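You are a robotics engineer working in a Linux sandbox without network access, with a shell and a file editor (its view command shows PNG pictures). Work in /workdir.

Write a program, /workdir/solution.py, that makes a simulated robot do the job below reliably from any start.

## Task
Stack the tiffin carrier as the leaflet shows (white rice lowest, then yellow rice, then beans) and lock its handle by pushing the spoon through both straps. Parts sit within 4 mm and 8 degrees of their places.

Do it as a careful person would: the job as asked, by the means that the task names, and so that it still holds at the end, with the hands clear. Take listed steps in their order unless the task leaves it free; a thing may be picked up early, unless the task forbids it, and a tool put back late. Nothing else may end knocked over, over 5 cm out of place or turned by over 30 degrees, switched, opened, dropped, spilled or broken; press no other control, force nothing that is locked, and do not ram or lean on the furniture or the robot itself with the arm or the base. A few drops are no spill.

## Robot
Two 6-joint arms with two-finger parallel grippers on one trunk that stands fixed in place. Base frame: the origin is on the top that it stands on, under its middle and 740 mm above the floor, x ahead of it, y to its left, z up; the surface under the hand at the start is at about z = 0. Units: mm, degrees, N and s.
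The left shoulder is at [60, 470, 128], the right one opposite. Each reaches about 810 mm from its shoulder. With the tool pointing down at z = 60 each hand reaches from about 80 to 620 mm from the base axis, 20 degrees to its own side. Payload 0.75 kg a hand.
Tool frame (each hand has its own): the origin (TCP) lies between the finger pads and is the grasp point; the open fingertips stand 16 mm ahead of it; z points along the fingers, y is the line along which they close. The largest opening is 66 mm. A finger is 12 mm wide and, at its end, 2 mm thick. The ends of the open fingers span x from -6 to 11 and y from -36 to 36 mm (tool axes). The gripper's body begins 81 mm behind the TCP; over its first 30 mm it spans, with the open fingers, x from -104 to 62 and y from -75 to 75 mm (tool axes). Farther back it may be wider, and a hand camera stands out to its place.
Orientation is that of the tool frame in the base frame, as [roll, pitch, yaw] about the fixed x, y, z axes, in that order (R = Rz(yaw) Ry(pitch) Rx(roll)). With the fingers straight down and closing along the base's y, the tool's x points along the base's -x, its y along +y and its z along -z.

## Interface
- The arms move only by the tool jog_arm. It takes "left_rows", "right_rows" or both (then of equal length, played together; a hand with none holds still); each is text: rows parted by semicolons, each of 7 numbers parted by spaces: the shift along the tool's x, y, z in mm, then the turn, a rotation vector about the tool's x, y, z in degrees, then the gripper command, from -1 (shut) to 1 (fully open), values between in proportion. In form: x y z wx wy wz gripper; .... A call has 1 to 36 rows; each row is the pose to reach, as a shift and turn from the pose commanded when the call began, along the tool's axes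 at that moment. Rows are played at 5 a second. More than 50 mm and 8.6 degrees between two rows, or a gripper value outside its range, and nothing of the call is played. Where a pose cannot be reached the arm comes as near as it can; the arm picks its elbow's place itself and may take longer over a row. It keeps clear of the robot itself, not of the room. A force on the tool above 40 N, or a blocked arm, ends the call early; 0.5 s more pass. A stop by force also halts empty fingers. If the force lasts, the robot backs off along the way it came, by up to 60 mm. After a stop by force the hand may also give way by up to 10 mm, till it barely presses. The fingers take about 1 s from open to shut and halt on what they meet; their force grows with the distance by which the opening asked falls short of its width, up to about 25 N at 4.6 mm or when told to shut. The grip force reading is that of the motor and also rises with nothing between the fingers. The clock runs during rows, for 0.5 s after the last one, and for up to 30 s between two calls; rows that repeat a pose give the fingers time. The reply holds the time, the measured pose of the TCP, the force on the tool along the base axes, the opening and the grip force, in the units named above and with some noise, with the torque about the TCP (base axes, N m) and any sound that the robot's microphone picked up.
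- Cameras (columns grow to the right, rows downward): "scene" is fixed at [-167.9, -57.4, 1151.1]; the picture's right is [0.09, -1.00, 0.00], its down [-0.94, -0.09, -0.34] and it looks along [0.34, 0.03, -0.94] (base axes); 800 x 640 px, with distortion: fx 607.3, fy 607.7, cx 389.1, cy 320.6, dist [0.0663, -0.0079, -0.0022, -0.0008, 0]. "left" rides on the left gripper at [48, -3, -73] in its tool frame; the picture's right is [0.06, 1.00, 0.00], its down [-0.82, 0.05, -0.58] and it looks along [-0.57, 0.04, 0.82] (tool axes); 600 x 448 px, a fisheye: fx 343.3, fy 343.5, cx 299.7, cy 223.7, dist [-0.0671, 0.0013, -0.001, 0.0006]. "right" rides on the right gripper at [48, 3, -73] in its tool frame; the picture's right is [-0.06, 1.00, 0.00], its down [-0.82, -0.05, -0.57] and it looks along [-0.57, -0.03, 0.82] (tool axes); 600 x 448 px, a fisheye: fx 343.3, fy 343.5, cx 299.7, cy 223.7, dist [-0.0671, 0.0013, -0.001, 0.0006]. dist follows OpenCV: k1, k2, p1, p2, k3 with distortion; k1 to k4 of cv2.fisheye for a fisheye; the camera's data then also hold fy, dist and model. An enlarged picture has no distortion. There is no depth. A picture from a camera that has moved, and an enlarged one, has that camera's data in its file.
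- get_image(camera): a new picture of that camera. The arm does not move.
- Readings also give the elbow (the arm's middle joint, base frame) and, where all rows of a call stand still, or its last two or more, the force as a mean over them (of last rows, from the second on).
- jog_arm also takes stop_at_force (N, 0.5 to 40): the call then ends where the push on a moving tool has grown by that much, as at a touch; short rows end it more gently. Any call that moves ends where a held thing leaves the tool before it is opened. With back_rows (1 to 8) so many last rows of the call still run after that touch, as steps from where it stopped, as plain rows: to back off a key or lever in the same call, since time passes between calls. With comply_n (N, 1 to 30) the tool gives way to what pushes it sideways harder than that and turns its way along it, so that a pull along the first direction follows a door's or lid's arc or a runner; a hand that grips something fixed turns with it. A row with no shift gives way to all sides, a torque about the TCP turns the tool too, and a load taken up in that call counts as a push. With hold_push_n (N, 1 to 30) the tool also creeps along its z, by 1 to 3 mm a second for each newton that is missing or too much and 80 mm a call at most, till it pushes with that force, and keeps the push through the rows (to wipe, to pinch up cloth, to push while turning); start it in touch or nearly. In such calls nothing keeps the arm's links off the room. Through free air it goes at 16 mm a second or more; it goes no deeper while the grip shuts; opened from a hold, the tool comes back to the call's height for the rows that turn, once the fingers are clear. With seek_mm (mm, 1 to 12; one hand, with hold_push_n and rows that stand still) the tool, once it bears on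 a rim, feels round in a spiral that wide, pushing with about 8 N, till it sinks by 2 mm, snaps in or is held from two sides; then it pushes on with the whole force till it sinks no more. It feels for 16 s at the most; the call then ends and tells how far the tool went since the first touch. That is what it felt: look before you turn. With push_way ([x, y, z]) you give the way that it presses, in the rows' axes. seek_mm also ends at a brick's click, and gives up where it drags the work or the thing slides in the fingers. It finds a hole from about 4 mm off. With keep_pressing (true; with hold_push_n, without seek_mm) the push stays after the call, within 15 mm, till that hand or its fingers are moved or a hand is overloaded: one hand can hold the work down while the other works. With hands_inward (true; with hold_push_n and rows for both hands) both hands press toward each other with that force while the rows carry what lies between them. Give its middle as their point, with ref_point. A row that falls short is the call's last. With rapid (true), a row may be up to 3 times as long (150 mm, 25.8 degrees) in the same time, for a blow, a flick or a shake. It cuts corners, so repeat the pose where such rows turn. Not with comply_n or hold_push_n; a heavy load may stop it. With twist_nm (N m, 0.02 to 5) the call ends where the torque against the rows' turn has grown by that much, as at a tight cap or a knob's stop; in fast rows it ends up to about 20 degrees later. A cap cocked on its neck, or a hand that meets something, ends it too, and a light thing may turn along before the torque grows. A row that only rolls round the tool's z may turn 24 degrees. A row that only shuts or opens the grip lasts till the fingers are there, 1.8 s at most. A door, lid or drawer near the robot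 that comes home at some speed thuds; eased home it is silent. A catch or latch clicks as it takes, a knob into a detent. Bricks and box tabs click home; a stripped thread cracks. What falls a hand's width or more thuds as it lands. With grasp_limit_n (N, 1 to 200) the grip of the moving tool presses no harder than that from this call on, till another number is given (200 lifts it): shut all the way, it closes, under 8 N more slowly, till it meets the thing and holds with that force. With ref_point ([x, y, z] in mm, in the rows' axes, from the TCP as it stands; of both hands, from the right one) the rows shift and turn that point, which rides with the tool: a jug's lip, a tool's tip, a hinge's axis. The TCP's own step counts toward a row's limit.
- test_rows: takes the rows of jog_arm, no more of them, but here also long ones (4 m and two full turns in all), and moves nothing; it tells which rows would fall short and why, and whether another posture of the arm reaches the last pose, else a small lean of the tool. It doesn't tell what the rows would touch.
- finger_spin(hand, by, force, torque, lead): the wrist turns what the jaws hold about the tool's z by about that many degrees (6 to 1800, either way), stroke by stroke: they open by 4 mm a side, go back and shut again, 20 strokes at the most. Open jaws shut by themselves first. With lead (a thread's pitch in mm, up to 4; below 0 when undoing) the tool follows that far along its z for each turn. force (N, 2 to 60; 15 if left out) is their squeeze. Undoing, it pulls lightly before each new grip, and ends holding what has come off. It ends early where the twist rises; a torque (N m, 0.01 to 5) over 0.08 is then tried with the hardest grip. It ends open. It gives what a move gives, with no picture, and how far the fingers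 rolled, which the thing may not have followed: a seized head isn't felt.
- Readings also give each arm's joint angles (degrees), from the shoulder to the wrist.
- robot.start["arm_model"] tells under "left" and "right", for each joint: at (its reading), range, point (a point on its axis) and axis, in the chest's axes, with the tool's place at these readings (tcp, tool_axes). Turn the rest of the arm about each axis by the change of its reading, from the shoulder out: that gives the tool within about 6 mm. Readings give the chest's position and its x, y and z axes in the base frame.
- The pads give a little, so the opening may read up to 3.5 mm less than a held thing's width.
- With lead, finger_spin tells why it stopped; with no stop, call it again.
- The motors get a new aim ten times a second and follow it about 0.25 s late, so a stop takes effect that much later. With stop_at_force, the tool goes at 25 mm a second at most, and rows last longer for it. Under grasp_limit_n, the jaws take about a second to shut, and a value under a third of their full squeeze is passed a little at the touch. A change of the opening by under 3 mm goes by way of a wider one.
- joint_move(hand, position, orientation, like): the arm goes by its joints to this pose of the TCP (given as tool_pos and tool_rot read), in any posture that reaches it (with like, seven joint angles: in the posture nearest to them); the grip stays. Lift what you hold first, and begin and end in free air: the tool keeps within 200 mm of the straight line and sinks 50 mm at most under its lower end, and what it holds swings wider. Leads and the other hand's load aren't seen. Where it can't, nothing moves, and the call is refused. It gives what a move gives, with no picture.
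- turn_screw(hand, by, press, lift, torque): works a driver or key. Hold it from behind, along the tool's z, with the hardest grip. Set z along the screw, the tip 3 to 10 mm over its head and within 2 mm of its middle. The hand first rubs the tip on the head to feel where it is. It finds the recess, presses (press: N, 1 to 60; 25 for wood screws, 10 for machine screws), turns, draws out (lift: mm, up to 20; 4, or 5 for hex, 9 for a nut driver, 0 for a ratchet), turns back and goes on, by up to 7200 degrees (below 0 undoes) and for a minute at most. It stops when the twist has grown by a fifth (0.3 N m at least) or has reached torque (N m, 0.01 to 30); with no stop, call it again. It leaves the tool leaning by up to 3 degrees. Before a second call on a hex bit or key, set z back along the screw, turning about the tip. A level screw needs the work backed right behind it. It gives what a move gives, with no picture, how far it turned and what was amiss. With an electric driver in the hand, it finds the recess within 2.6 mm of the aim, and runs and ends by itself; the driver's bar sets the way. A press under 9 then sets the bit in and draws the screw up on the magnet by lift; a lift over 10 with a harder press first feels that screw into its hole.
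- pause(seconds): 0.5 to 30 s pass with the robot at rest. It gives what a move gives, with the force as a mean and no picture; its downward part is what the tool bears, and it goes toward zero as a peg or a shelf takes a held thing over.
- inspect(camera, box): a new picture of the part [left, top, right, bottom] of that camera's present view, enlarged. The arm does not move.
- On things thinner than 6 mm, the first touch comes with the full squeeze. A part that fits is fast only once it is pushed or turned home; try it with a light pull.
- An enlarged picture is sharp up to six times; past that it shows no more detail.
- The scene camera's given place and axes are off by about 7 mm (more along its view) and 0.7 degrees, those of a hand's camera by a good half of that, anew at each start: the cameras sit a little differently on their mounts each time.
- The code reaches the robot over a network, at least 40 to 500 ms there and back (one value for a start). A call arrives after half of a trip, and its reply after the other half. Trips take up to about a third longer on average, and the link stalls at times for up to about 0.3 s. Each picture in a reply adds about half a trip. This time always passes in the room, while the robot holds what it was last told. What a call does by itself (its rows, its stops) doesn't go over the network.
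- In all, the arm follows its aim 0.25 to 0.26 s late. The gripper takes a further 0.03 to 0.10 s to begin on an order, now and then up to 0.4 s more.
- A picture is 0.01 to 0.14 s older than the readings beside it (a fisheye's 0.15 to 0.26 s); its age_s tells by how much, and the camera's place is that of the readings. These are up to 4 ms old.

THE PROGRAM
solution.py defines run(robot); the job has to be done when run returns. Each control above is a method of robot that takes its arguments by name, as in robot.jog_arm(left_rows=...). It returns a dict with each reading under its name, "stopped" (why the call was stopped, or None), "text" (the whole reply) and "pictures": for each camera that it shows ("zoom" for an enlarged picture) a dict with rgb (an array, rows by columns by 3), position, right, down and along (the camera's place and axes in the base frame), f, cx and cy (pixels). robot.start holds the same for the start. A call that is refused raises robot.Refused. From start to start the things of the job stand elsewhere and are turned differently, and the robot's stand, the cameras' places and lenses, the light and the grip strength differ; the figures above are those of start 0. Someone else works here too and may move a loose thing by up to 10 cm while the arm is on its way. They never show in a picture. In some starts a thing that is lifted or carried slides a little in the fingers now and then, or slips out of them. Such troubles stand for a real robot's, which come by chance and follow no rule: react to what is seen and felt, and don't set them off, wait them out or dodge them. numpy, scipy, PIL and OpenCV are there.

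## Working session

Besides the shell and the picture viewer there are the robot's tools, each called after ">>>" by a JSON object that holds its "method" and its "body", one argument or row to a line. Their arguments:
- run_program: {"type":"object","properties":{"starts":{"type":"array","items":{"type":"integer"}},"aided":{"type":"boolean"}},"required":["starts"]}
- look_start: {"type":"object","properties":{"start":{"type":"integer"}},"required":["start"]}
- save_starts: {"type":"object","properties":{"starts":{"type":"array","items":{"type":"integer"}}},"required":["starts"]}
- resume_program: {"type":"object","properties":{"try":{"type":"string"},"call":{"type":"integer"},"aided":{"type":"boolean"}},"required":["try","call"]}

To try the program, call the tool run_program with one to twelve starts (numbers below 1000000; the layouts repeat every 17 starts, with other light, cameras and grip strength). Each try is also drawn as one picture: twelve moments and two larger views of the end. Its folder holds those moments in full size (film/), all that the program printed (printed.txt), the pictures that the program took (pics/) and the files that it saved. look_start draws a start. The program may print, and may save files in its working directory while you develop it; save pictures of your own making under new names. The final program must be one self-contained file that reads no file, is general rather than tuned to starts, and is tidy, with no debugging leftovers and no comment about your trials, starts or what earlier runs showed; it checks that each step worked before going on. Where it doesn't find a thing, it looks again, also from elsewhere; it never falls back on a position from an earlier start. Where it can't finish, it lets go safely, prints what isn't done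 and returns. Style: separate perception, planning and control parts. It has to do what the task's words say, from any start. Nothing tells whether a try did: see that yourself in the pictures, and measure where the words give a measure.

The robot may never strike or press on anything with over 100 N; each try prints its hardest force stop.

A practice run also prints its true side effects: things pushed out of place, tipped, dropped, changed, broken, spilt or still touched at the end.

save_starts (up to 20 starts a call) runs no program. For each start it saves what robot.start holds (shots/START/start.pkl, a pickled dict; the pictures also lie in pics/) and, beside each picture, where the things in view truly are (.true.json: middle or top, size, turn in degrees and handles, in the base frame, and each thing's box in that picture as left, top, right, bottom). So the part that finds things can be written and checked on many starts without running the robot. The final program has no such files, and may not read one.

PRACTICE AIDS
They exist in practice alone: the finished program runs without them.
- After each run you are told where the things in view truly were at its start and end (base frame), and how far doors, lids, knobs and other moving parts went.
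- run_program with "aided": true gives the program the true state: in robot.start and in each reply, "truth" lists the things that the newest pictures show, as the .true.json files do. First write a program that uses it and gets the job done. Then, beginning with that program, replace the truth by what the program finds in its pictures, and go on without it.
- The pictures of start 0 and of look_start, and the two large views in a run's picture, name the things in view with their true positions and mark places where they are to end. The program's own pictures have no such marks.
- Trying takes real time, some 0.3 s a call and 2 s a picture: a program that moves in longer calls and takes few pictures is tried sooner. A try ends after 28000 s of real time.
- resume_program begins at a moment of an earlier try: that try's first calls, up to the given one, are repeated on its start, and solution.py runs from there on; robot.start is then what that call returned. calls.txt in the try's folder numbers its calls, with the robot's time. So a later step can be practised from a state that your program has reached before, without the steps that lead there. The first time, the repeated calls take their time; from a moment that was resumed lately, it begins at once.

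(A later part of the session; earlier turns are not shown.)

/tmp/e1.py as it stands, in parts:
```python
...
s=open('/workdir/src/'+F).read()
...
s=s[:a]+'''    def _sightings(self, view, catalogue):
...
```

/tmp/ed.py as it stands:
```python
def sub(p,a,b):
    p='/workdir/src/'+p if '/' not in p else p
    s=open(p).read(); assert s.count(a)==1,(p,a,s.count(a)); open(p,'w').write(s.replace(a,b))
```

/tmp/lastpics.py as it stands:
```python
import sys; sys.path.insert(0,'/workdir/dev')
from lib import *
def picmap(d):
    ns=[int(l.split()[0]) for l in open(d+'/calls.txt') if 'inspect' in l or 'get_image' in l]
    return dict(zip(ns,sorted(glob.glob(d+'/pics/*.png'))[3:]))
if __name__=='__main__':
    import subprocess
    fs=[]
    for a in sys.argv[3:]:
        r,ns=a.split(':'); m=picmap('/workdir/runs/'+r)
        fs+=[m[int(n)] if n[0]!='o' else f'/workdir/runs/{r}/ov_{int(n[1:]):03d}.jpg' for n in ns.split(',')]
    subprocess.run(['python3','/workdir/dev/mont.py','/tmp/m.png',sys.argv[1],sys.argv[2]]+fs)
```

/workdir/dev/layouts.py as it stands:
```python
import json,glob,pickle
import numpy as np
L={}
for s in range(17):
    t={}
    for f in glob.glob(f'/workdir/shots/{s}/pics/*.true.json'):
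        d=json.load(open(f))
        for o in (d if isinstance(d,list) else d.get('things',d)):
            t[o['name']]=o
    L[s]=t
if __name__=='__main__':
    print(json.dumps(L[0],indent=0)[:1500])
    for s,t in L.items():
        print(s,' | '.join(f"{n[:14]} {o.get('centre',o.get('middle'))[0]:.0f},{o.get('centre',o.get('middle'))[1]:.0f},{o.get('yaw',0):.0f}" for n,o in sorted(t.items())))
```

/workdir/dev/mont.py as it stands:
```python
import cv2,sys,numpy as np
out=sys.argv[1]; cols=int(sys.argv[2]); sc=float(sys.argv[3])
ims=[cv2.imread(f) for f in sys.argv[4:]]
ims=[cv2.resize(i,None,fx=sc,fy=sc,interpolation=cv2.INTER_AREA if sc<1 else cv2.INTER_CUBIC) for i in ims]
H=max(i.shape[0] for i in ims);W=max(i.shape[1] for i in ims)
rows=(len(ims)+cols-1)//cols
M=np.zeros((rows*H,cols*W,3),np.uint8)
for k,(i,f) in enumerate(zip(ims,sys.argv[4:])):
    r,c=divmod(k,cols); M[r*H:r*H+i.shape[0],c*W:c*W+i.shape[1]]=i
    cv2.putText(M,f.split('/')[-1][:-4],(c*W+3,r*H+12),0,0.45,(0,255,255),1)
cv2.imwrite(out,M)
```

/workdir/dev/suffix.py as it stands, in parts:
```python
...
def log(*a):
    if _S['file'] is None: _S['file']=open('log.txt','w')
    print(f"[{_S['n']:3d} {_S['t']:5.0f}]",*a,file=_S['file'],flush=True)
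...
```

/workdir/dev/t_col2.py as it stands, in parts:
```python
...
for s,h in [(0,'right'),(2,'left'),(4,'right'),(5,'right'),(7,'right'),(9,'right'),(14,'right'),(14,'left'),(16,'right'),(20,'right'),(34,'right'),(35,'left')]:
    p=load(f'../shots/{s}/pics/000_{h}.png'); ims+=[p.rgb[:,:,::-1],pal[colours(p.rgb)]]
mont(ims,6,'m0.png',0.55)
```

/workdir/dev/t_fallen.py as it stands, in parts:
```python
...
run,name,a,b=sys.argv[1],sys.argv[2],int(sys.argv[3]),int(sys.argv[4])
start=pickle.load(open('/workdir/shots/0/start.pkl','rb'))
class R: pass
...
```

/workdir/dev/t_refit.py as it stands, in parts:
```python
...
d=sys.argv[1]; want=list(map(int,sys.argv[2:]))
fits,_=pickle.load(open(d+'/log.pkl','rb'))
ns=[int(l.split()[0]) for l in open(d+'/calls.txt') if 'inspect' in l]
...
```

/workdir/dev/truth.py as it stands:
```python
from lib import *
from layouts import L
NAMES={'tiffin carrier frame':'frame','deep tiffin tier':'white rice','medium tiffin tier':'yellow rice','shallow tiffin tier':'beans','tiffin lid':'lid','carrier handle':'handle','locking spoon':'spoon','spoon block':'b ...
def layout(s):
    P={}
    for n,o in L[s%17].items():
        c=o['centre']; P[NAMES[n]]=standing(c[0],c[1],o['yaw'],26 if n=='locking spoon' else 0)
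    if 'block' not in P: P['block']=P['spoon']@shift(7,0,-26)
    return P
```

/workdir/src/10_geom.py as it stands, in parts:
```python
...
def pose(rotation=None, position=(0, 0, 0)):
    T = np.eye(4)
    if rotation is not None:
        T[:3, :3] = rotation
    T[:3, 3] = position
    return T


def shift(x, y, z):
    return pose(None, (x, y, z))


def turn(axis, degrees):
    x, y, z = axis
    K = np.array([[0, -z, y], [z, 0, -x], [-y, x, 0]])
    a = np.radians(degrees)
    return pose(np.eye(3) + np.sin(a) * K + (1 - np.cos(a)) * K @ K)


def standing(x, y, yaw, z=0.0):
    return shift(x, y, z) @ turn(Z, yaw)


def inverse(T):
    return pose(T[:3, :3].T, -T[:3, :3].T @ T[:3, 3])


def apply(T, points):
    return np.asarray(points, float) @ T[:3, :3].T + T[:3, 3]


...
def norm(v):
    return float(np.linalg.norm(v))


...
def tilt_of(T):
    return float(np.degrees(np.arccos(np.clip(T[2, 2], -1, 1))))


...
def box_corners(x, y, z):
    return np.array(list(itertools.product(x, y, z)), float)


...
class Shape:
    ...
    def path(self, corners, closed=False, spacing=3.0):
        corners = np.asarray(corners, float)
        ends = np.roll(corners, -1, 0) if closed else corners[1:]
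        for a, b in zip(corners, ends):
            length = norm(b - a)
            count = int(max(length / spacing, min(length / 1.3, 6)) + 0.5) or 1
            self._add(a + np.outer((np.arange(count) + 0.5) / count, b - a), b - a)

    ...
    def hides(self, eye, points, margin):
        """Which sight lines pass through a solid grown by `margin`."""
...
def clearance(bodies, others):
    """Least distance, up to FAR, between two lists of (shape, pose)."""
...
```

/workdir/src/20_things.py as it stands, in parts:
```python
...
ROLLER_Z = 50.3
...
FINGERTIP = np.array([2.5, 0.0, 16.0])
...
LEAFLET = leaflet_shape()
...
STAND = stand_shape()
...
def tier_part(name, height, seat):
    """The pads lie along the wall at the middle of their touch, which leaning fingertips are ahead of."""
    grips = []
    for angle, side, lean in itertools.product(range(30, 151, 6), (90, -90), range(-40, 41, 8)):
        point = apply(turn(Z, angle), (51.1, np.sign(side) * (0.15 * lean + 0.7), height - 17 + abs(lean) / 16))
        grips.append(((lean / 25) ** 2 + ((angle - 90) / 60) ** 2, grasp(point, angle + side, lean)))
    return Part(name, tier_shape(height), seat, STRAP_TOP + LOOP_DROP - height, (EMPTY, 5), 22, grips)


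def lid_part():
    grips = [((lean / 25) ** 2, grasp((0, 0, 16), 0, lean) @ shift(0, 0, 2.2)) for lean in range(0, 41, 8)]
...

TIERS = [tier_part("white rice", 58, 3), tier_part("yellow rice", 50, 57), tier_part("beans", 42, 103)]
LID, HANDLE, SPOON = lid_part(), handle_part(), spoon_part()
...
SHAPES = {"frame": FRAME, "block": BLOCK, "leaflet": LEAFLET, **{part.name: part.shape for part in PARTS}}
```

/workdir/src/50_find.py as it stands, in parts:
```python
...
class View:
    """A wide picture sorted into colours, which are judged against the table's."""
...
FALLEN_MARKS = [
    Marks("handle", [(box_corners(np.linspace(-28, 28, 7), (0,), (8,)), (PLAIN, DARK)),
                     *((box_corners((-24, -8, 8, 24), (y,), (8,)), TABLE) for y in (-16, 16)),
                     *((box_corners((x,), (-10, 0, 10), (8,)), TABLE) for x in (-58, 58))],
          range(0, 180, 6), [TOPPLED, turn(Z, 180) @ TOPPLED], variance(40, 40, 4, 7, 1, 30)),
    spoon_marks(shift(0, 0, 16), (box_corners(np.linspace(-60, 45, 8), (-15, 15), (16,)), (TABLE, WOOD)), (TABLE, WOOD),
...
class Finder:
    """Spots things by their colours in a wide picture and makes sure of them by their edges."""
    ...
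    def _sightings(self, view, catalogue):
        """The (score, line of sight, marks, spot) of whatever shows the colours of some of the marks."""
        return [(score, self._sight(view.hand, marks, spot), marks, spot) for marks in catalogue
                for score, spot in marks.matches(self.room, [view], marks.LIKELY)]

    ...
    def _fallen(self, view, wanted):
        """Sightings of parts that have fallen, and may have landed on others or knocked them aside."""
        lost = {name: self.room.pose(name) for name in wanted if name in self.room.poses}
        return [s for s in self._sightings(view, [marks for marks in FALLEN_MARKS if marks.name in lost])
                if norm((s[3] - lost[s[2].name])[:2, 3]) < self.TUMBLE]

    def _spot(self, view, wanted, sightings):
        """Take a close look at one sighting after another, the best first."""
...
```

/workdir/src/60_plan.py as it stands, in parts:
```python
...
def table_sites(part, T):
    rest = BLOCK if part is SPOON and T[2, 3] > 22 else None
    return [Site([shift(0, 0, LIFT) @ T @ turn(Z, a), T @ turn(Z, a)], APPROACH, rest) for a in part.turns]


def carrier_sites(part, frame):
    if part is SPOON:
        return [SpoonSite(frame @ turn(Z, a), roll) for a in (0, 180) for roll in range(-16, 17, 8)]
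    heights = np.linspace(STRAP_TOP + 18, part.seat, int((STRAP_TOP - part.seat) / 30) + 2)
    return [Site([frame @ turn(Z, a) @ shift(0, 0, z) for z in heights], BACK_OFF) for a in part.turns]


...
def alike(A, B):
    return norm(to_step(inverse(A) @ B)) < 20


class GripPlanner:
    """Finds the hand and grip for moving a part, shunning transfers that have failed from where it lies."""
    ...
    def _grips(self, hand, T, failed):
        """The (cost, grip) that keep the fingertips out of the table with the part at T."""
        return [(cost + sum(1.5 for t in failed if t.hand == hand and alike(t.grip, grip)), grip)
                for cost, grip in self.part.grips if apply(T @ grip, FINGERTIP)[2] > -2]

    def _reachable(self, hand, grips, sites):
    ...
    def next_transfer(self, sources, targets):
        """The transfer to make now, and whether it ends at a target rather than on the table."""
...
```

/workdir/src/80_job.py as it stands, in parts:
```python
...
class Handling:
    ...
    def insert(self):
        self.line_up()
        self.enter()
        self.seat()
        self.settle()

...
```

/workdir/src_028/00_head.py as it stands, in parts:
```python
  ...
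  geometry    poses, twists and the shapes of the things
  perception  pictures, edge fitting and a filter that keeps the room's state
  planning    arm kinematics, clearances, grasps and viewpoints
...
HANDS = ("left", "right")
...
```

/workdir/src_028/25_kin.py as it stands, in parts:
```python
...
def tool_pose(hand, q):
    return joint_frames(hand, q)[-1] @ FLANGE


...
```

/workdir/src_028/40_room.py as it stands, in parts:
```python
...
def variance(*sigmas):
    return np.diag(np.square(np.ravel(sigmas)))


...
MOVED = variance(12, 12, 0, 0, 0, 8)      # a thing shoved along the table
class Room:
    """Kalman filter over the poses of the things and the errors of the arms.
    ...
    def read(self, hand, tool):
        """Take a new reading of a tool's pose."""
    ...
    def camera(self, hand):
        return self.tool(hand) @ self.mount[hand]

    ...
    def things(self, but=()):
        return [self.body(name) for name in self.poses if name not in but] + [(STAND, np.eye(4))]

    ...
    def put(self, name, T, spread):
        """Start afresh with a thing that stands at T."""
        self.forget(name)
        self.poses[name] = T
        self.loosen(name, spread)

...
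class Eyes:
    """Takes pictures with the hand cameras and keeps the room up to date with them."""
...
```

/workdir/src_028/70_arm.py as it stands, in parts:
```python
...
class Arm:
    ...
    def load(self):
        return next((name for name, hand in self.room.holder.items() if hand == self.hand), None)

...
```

```bash
cd /workdir; cat dev/lib.py | head -50; ls shots | head -3; for r in 1031 2042 2050; do echo $r; grep -n "== \(FAULT\|search\|identify\|TROUBLE\)" runs/028_start$r/log.txt | cut -c1-130 | awk '/FAULT|search|TROUBLE/' | tail -9; done
```

```text
import glob, json, pickle, os, sys
_src=''.join(open(f).read() for f in sorted(glob.glob('/workdir/src/*.py')))
exec(compile(_src,'solution_all','exec'),globals())
def load(f):
    d=json.load(open(f[:-4]+'.json')); d['rgb']=cv2.imread(f)[:,:,::-1]; return Picture(d)
def overlay(pic,fits,scale=1):
    im=cv2.resize(pic.rgb[:,:,::-1],None,fx=scale,fy=scale,interpolation=cv2.INTER_CUBIC).copy()
    for shape,T,bl in fits:
        s=EdgeSearch(pic,shape,T,bl,np.eye(6)*1e-4)
        if not s.count: continue
        for p,w in zip(s.pixels,s.support(np.zeros(6))):
            c=tuple(int(v) for v in ((p+0.5)*scale-0.5)*16)
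            cv2.circle(im,c,18,(0,255,0) if w>0.35 else (0,0,255),-1,cv2.LINE_AA,4)
    return im
def mont(ims,cols,out,sc=1):
    ims=[cv2.resize(i,None,fx=sc,fy=sc,interpolation=cv2.INTER_AREA) for i in ims] if sc!=1 else ims
    H=max(i.shape[0] for i in ims);W=max(i.shape[1] for i in ims)
    M=np.zeros(((len(ims)+cols-1)//cols*H,cols*W,3),np.uint8)
    for k,i in enumerate(ims):
        r,c=divmod(k,cols); M[r*H:r*H+i.shape[0],c*W:c*W+i.shape[1]]=i
    cv2.imwrite(out,M)
np.set_printoptions(precision=2,suppress=True,linewidth=180)
0
1
10
1031
252:[156   325] == TROUBLE the right hand finds no place to look from
349:[245   451] == TROUBLE not found: yellow rice
352:[246   453] == search  yellow rice
362:[253   473] == TROUBLE the right hand finds no place to look from
460:[343   599] == TROUBLE not found: yellow rice
463:[344   601] == search  yellow rice
473:[351   621] == TROUBLE the right hand finds no place to look from
569:[439   747] == TROUBLE not found: yellow rice
570:[439   747] == TROUBLE the yellow rice could not be brought into the carrier
2042
672:[333   644] == FAULT handle [360.1 293.5 233. ] 158
673:[333   644] == TROUBLE inj
681:[338   650] == search  handle
799:[455   876] == TROUBLE not found: handle
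802:[456   878] == search  handle
915:[570  1061] == TROUBLE not found: handle
918:[571  1063] == search  handle
1033:[686  1245] == TROUBLE not found: handle
1034:[686  1245] == TROUBLE the handle could not be brought into the carrier
2050
437:[240   501] == FAULT beans [217.4  58.  206.3] 7
438:[240   501] == TROUBLE inj
447:[247   507] == search  beans
552:[344   723] == TROUBLE not found: beans
555:[345   725] == search  beans
658:[440   896] == TROUBLE not found: beans
661:[441   898] == search  beans
764:[536  1069] == TROUBLE not found: beans
765:[536  1069] == TROUBLE the beans could not be brought into the carrier
```

```bash
cd /workdir; cat > /tmp/tfall.py <<'EOF'
import sys,time; sys.path.insert(0,'/tmp')
from lastpics import *
START=pickle.load(open('/workdir/shots/0/start.pkl','rb'))
def data(f):
    d=json.load(open(f[:-4]+'.json')); d['rgb']=np.ascontiguousarray(cv2.imread(f)[:,:,::-1]); return d
def scene(run,n,name,was):
    d='/workdir/runs/'+run; m=picmap(d); fits=pickle.load(open(d+'/log.pkl','rb'))[0]
    calls={int(l.split()[0]):l for l in open(d+'/calls.txt')}
    hand='left' if 'left' in calls[n] else 'right'
    g=min([f for f in fits if f['hand']==hand],key=lambda f:abs(f['n']-n)); f=min(fits,key=lambda f:abs(f['n']-n))
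    st=dict(START); st['pictures']={h:data(glob.glob(d+f'/pics/000_{h}.png')[0]) for h in HANDS}
    st2=pickle.load(open(f'/tmp/st_{run[9:]}.pkl','rb')) if os.path.exists(f'/tmp/st_{run[9:]}.pkl') else None
    room=Room(START)
    room.mount[hand]=inverse(tool_pose(hand,g['joints'][hand]))@g['cam']
    room.offset[hand]=g['joints'][hand]-g['read'][hand]
    room.cov*=0.05
    for k,T in f['poses'].items(): room.put(k,T,variance(1,1,1,.3,.3,.3))
    room.put(name,standing(*was,0),MOVED)
    class R:
        start=st
        def get_image(s,camera): return dict(pictures={camera:data(m[n])})
        def inspect(s,camera,box):
            # a rectified cut from the wide picture, or the saved zoom that covers the box
            return dict(pictures=dict(zoom=data(m[n])))
    eyes=Eyes(R(),room); fd=Finder(room,eyes)
    view=View(eyes,hand); t0=time.time()
    S=fd._fallen(view,{name})
    print(run,n,hand,[(round(float(s[0]),2),*s[3][:2,3].astype(int).tolist(),int(s[2].middle[2])) for s in sorted(S,key=lambda s:-s[0])][:9])
    idf=fd.identify; 
    def identify(h,G,*a):
        t=time.time(); bf=fd._best_fit; qs=[]
        def b(*a): r=bf(*a); qs.append(round(r[0],2)); return r
        fd._best_fit=b; r=idf(h,G,*a); fd._best_fit=bf
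        print('    ',r,len(G),qs,f'{time.time()-t:.0f}s',(apply(room.pose(name),(0,0,SHAPES[name].high[2]/2)).round(),round(tilt_of(room.pose(name)))) if r else ''); return r
    fd.identify=identify
    fd._spot(view,{name},fd._fallen)
def wides(run,a,b):
    return [int(l.split()[0]) for l in open('/workdir/runs/'+run+'/calls.txt') if 'get_image' in l and a<=int(l.split()[0])<=b]
if __name__=='__main__':
    for run,a,b,name,was in [('028_start2048',68,80,'white rice',(356,119)),('028_start2050',247,260,'beans',(217,58)),('028_start2042',338,352,'handle',(360,293))]:
        for n in wides(run,a,b): scene(run,n,name,was)
EOF
python3 /tmp/tfall.py; sed -n 236,252p runs/028_start1031/log.txt | cut -c1-150
```

```text
028_start2048 71 right [(0.92, 235, 95, 60), (0.81, 230, 60, 100), (0.76, 335, 35, 140), (0.75, 285, 0, 180), (0.72, 385, 70, 100), (0.67, 370, 75, 60), (0.61, 215, 30, 140), (0.6, 440, 110, 60), (0.56, 235, 230, 60)]
     None 96 [0.32] 11s 
     None 160 [0.44, 0.44] 21s 
     None 96 [0.44, 0.45] 10s 
     None 128 [0.46, 0.48] 13s 
     white rice 96 [0.6, 0.63] 9s (array([424.,  56., 140.]), 30)
028_start2048 77 right [(0.81, 235, -5, 60), (0.69, 250, -10, 100), (0.66, 425, -100, 180), (0.59, 435, -115, 140), (0.59, 290, -35, 140), (0.54, 290, -25, 180), (0.48, 215, 100, 60), (0.48, 250, 190, 100), (0.46, 235, 220, 60)]
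     None 96 [0.21] 12s 
     None 64 [0.2] 7s 
     None 32 [0.17] 4s 
     None 32 [0.27] 3s 
     None 64 [0] 0s 
     None 64 [0] 1s 
     white rice 128 [0.52, 0.55] 15s (array([449., 113., 152.]), 57)
028_start2050 247 right []
028_start2050 251 right [(0.91, 215, -15, 100), (0.86, 215, -10, 60), (0.76, 220, -10, 140), (0.63, 230, -20, 180)]
     None 128 [0.46, 0.52] 18s 
028_start2050 257 right []
028_start2042 342 right []
028_start2042 348 right []
[144   270]  jaws left 22 -> 22.1
[145   272]  move l  5 want[-0.    0.02 -4.61  0.    4.59  0.  ] miss[-0.12 -0.09  0.72  0.05 -0.2  -0.03] xyz[-1.9 -0.2 -3.2] sag[-0.05 -0.83 -0.12 -
[146   274]  move l  2 want[ 0.    0.18 -3.08  0.    2.9   0.  ] miss[-0.01  0.14 -0.25  0.04  0.25  0.02] xyz[0.2 0.  0.4] sag[ 0.07 -0.74 -0.84 -0.1
[146   274] == identify None [328.2 184.7] 
[148   274] == identify None [328.2 184.7]  yellow rice: n281 0.52 0.51 0.51 0.50
[148   274] == search  yellow rice
[148   274] == park  right
[149   292]  move r 26 want[-53.83 -52.12  40.27 -21.22  33.01  45.25] miss[-0.33 -0.65 -0.71 -0.44  0.49 -0.01] xyz[-2.3 -2.8  6.2] sag[ 0.03 -0.95 -
[150   298]  move l 23 want[-7.07  0.46 -9.11 13.05 -3.13 86.25] miss[ 0.2   0.09  0.05 -0.14 -0.01 -0.14] xyz[ 0.4  0.8 -1. ] sag[ 0.13 -0.88 -0.51 -
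[151   303]  move l 23 want[-7.41  0.39 -9.35 13.46 -3.18 88.14] miss[-0.21 -0.03  0.16  0.16 -0.19 -0.12] xyz[ 0.1 -1.2 -0.3] sag[-0.05 -0.98 -0.56  
[153   303]    fit l frame       q0.66 n539 d[-0.7 -1.3 -1.8  0.2  0.1 -0.4] sd[8.1 8.1 4.4 0.9 0.9 1. ]
[153   303]    wide l frame       q0.66 n539 d[-0.7 -1.3 -1.8  0.2  0.1 -0.4]
[154   303] == identify None [328.2 184.7]  yellow rice: n389 0.36 0.34 0.31 0.31
[154   303] == park  left
[155   320]  move l 20 want[ 13.46 -10.62  14.61 -13.37   7.95 -67.21] miss[-0.04 -0.09 -0.36 -0.24  0.09  0.37] xyz[-0.2 -1.   2.3] sag[ 0.11 -0.95 -
[156   325]  move l 20 want[ 13.47 -10.51  14.94 -13.1    7.84 -67.45] miss[ 0.13 -0.47  0.06 -0.07  0.01  0.07] xyz[-1.6  0.3  1.6] sag[ 0.06 -0.72 -
[156   325] == TROUBLE the right hand finds no place to look from
```

```bash
cd /workdir; grep -n "^ *\(71\|77\) " runs/028_start2048/calls.txt | cut -c1-200; grep "^ *\(251\|257\|247\) " runs/028_start2050/calls.txt | cut -c1-200;  grep "^ *\(342\|348\) " runs/028_start2042/calls.txt | cut -c1-200; python3 /tmp/lastpics.py 3 0.8 028_start2048:71,77 028_start2050:251,257 028_start2042:342,348; cat runs/028_start2048/pics/000_left.json | head -c 600
```

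```text
71:71 136.2 s get_image
77:77 164.8 s get_image
247 528.9 s get_image
251 543.2 s get_image
257 572.5 s get_image
342 685.1 s get_image
348 709.8 s get_image
{"position": [304.2, 222.2, 309.9], "right": [-0.0532, 0.9985, 0.0134], "down": [0.8266, 0.0365, 0.5617], "along": [0.5603, 0.041, -0.8273], "f": 343.3, "cx": 299.7, "cy": 223.7, "fy": 343.5, "dist": [-0.0671, 0.0013, -0.001, 0.0006], "model": "fisheye", "age_s": 0.177}
```

View /tmp/m.png

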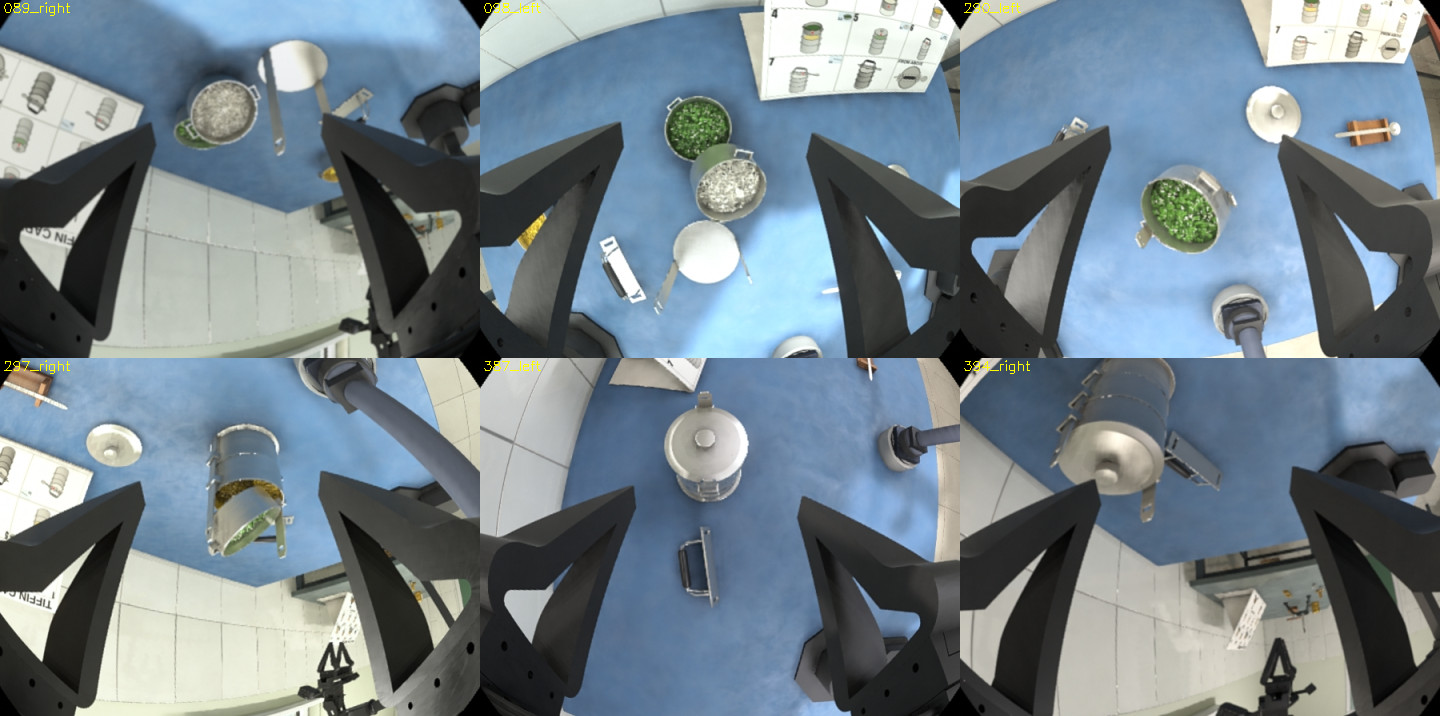

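```bash
cd /workdir; sed -i "s/hand='left' if 'left' in calls\[n\] else 'right'/hand='left' if 'left' in m[n] else 'right'/" /tmp/tfall.py
python3 - <<'EOF'
import re
s=open('/tmp/tfall.py').read()
s=s.replace("    fd._spot(view,{name},fd._fallen)","    tr=[x['truth'][name] for x in fits if name in x['truth']][-1]; print('     truth',tr['centre'],tr['tilt'],'cam',room.camera(hand)[:3,3])\n    fd._spot(view,{name},fd._fallen)")
s=s.replace("('028_start2042',338,352,'handle',(360,293))","('028_start2042',338,352,'handle',(360,293)),('028_start1031',148,156,'yellow rice',(330,230))")
open('/tmp/tfall.py','w').write(s)
EOF
python3 /tmp/tfall.py
```

```text
028_start2048 71 right [(0.92, 235, 95, 60), (0.81, 230, 60, 100), (0.76, 335, 35, 140), (0.75, 285, 0, 180), (0.72, 385, 70, 100), (0.67, 370, 75, 60), (0.61, 215, 30, 140), (0.6, 440, 110, 60), (0.56, 235, 230, 60)]
     truth [387.0, 90.0, 49.0] 33 cam [ 132.69 -130.27  340.7 ]
     None 96 [0.32] 12s 
     None 160 [0.44, 0.44] 22s 
     None 96 [0.44, 0.45] 10s 
     None 128 [0.46, 0.48] 14s 
     white rice 96 [0.6, 0.63] 9s (array([424.,  56., 140.]), 30)
028_start2048 77 left [(0.85, 275, 145, 60), (0.82, 290, 140, 100), (0.79, 305, 135, 140), (0.71, 385, 80, 60), (0.69, 375, 90, 100), (0.68, 315, 130, 180), (0.64, 260, 295, 60), (0.55, 280, 275, 100), (0.55, 530, -10, 60)]
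     truth [387.0, 90.0, 49.0] 33 cam [395.55 110.69 461.68]
     None 128 [0.42, 0.42] 19s 
     None 64 [0.48, 0.48] 10s 
     None 96 [0.42, 0.44] 12s 
     None 128 [0.18] 16s 
     None 32 [0] 1s 
028_start2050 247 right []
     truth [220.0, 65.0, 138.0] 38 cam [ 182.46 -150.98  288.14]
028_start2050 251 left [(0.93, 210, 65, 140), (0.84, 210, 65, 100), (0.78, 220, 65, 180), (0.6, 210, 65, 60)]
     truth [220.0, 65.0, 138.0] 38 cam [256.68  50.53 470.68]
     None 128 [0.45, 0.5] 14s 
028_start2050 257 right []
     truth [220.0, 65.0, 138.0] 38 cam [  -9.08 -181.61  331.12]
028_start2042 342 left [(0.93, 405, 315, 8)]
     truth [388.0, 309.0, 15.0] 111 cam [364.67 252.19 475.9 ]
     None 2 [0.52, 0.52] 0s 
028_start2042 348 right []
     truth [388.0, 309.0, 15.0] 111 cam [254.5   -4.91 320.24]
028_start1031 152 left [(0.92, 455, 385, 60), (0.8, 460, 380, 100), (0.74, 465, 375, 140), (0.61, 465, 365, 180)]
     truth [471.0, 376.0, 25.0] 0 cam [459.45 367.92 474.17]
     None 128 [0.5, 0.54] 18s 
```

```bash
cd /workdir; cat > /tmp/e2.py <<'EOF'
import sys; sys.path.insert(0,'/tmp')
from ed import sub
F='50_find.py'
sub(F,'''        lost = {name: self.room.pose(name) for name in wanted if name in self.room.poses}
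        return [s for s in self._sightings(view, [marks for marks in FALLEN_MARKS if marks.name in lost])
                if norm((s[3] - lost[s[2].name])[:2, 3]) < self.TUMBLE]
''','''        catalogue = [marks for marks in FALLEN_MARKS if marks.name in wanted and marks.name in self.room.poses]
        return [(score, sight, marks, spot) for score, sight, marks, spot in self._sightings(view, catalogue)
                if self._may_lie(marks.name, spot @ marks.rests[0]) and not self._on_leaflet(view.hand, sight)]

    def _may_lie(self, name, T):
        """Whether a part can have fallen to T, and has something to rest on there."""
        return (norm((T - self.room.pose(name))[:2, 3]) < self.TUMBLE
                and (T[2, 3] < 30 or clearance([(SHAPES[name], T)], self.room.things(but=[name])) < 20))

    def _on_leaflet(self, hand, sight):
        """Whether a line of sight ends on the leaflet, whose drawings offer edges to suit any shape."""
        if "leaflet" not in self.room.poses:
            return False
        camera = inverse(self.room.pose("leaflet")) @ self.room.camera(hand)
        return LEAFLET.hides(camera[:3, 3], apply(camera, [900 * sight]), 0)[0]
''')
EOF
python3 /tmp/e2.py; python3 /tmp/tfall.py
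```

```text
028_start2048 71 right [(0.92, 235, 95, 60), (0.81, 230, 60, 100), (0.76, 335, 35, 140), (0.72, 385, 70, 100), (0.67, 370, 75, 60), (0.6, 440, 110, 60), (0.56, 235, 230, 60), (0.51, 220, 180, 100), (0.43, 580, 120, 100)]
     truth [387.0, 90.0, 49.0] 33 cam [ 132.69 -130.27  340.7 ]
     None 64 [0.32] 8s 
     None 128 [0.44, 0.44] 18s 
     None 64 [0.44, 0.45] 7s 
     white rice 32 [0.58, 0.59] 4s (array([559., 119.,  62.]), 30)
028_start2048 77 left [(0.85, 275, 145, 60), (0.82, 290, 140, 100), (0.79, 305, 135, 140), (0.71, 385, 80, 60), (0.69, 375, 90, 100), (0.68, 315, 130, 180), (0.64, 260, 295, 60), (0.55, 280, 275, 100), (0.5, 285, 245, 140)]
     truth [387.0, 90.0, 49.0] 33 cam [395.55 110.69 461.68]
     None 128 [0.42, 0.42] 18s 
     None 64 [0.48, 0.48] 10s 
     None 96 [0.42, 0.44] 12s 
028_start2050 247 right []
     truth [220.0, 65.0, 138.0] 38 cam [ 182.46 -150.98  288.14]
028_start2050 251 left [(0.93, 210, 65, 140), (0.84, 210, 65, 100), (0.78, 220, 65, 180), (0.6, 210, 65, 60)]
     truth [220.0, 65.0, 138.0] 38 cam [256.68  50.53 470.68]
     None 128 [0.45, 0.5] 15s 
028_start2050 257 right []
     truth [220.0, 65.0, 138.0] 38 cam [  -9.08 -181.61  331.12]
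028_start2042 342 left [(0.93, 405, 315, 8)]
     truth [388.0, 309.0, 15.0] 111 cam [364.67 252.19 475.9 ]
     None 2 [0.52, 0.52] 0s 
028_start2042 348 right []
     truth [388.0, 309.0, 15.0] 111 cam [254.5   -4.91 320.24]
028_start1031 152 left [(0.92, 455, 385, 60), (0.8, 460, 380, 100)]
     truth [471.0, 376.0, 25.0] 0 cam [459.45 367.92 474.17]
     None 64 [0.5, 0.54] 10s 
```

```bash
cd /workdir; cat > /tmp/t2042.py <<'EOF'
import sys; sys.path.insert(0,'/workdir/dev')
from truth import *
import time
fits=pickle.load(open('/workdir/runs/028_start2042/log.pkl','rb'))[0]
P=dict(min(fits,key=lambda f:abs(f['n']-342))['poses'])
part=HANDLE
for ang in (92,111):
  for yaw in (0,90,180,270):
    if ang==111: rest=turn(X,111)@shift(0,15.6,-30.2); 
    else: rest=turn(X,ang)@shift(0,17,-3)
    z=apply(rest,part.shape.skin)[:,2].min(); T=standing(388,309,yaw+5,-z)@rest
    ob=[(SHAPES[n],U) for n,U in P.items() if n!=part.name]+[(STAND,np.eye(4))]
    gp=GripPlanner(part,ob); t0=time.time()
    try:
        t,last=gp.next_transfer(table_sites(part,T),carrier_sites(part,P['frame']))
        G=t.source.pose@t.grip; tips=apply(G,box_corners((-2.5,7.6),(-19.5,19.5),(16,)))[:,2]
        print(ang,yaw,last,t.hand,round(t.cost,1),'tool tilt',round(180-tilt_of(G)),'tip',apply(G,FINGERTIP)[2].round(1),'lowest',tips.min().round(1),'roller',apply(T,(0,0,ROLLER_Z))[2].round(1),'land tilt',round(180-tilt_of(t.target.pose@t.grip)),f'{time.time()-t0:.0f}s')
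    except Trouble as e: print(ang,yaw,e)
EOF
python3 /tmp/t2042.py
```

```text
92 0 True left 21.4 tool tilt 16 tip 10.4 lowest 7.4 roller 15.2 land tilt 97 5s
92 90 True left 2.2 tool tilt 11 tip 10.3 lowest 6.6 roller 15.2 land tilt 81 1s
92 180 True left 0.6 tool tilt 11 tip 10.3 lowest 6.6 roller 15.2 land tilt 81 1s
92 270 True left 2.4 tool tilt 3 tip 10.2 lowest 9.2 roller 15.2 land tilt 89 6s
111 0 False left 12.6 tool tilt 37 tip 3.3 lowest -6.3 roller 7.4 land tilt 68 5s
111 90 True left 2.4 tool tilt 30 tip 3.0 lowest -6.7 roller 7.4 land tilt 81 1s
111 180 True left 1.0 tool tilt 30 tip 3.0 lowest -6.7 roller 7.4 land tilt 81 8s
111 270 False left 1.4 tool tilt 30 tip 3.0 lowest -6.7 roller 7.4 land tilt 56 34s
```

```bash
cd /workdir; cat > /tmp/e3.py <<'EOF'
import sys; sys.path.insert(0,'/tmp')
from ed import sub
sub('60_plan.py','''        return [(cost + sum(1.5 for t in failed if t.hand == hand and alike(t.grip, grip)), grip)
                for cost, grip in self.part.grips if apply(T @ grip, FINGERTIP)[2] > -2]
''','''        grips = []
        for cost, grip in self.part.grips:
            heights = apply(T @ grip, FINGERTIP + np.outer((-0.5, 0.5), self.part.opening * Y))[:, 2]
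            if heights.mean() > -2:
                failures = sum(t.hand == hand and alike(t.grip, grip) for t in failed)
                grips.append((cost + max(-3 - heights.min(), 0) + 1.5 * failures, grip))
        return grips
''')
EOF
python3 /tmp/e3.py; python3 /tmp/t2042.py; ./build.sh faults
```

```text
92 0 True left 21.4 tool tilt 16 tip 10.4 lowest 7.4 roller 15.2 land tilt 97 5s
92 90 True left 2.2 tool tilt 11 tip 10.3 lowest 6.6 roller 15.2 land tilt 81 1s
92 180 True left 0.6 tool tilt 11 tip 10.3 lowest 6.6 roller 15.2 land tilt 81 1s
92 270 True left 2.4 tool tilt 3 tip 10.2 lowest 9.2 roller 15.2 land tilt 89 6s
111 0 False left 13.4 tool tilt 37 tip 3.3 lowest -6.3 roller 7.4 land tilt 68 5s
111 90 True left 2.4 tool tilt 30 tip 3.0 lowest -6.7 roller 7.4 land tilt 81 1s
111 180 True left 1.0 tool tilt 30 tip 3.0 lowest -6.7 roller 7.4 land tilt 81 8s
111 270 False left 1.7 tool tilt 22 tip 2.7 lowest -4.6 roller 7.4 land tilt 64 12s
2548 solution.py
```

```bash
cd /workdir; cat > /tmp/e4.py <<'EOF'
import sys; sys.path.insert(0,'/tmp')
from ed import sub
sub('60_plan.py','''        grips = []
        for cost, grip in self.part.grips:
            heights = apply(T @ grip, FINGERTIP + np.outer((-0.5, 0.5), self.part.opening * Y))[:, 2]
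            if heights.mean() > -2:
''','''        tips, grips = FINGERTIP + np.outer((-0.5, 0.5), self.part.opening * Y), []
        for cost, grip in self.part.grips:
            heights = np.array([apply(T @ turn(Z, a) @ grip, tips)[:, 2] for a in self.part.turns])
            if heights[0].mean() > -2:
''')
EOF
python3 /tmp/e4.py; python3 /tmp/t2042.py; ./build.sh faults
```

```text
92 0 True left 21.4 tool tilt 16 tip 10.4 lowest 7.4 roller 15.2 land tilt 97 6s
92 90 True left 2.2 tool tilt 11 tip 10.3 lowest 6.6 roller 15.2 land tilt 81 1s
92 180 True left 0.6 tool tilt 11 tip 10.3 lowest 6.6 roller 15.2 land tilt 81 1s
92 270 True left 2.4 tool tilt 3 tip 10.2 lowest 9.2 roller 15.2 land tilt 89 6s
111 0 False left 13.4 tool tilt 37 tip 3.3 lowest -6.3 roller 7.4 land tilt 68 5s
111 90 True left 4.4 tool tilt 22 tip 2.7 lowest -4.6 roller 7.4 land tilt 89 1s
111 180 True left 2.5 tool tilt 14 tip 2.5 lowest -2.2 roller 7.4 land tilt 97 11s
111 270 True left 4.8 tool tilt 14 tip 2.5 lowest -2.2 roller 7.4 land tilt 97 12s
2548 solution.py
```

```bash
cd /workdir; rm -rf src_029; cp -r src src_029
```

```text
(no output)
```

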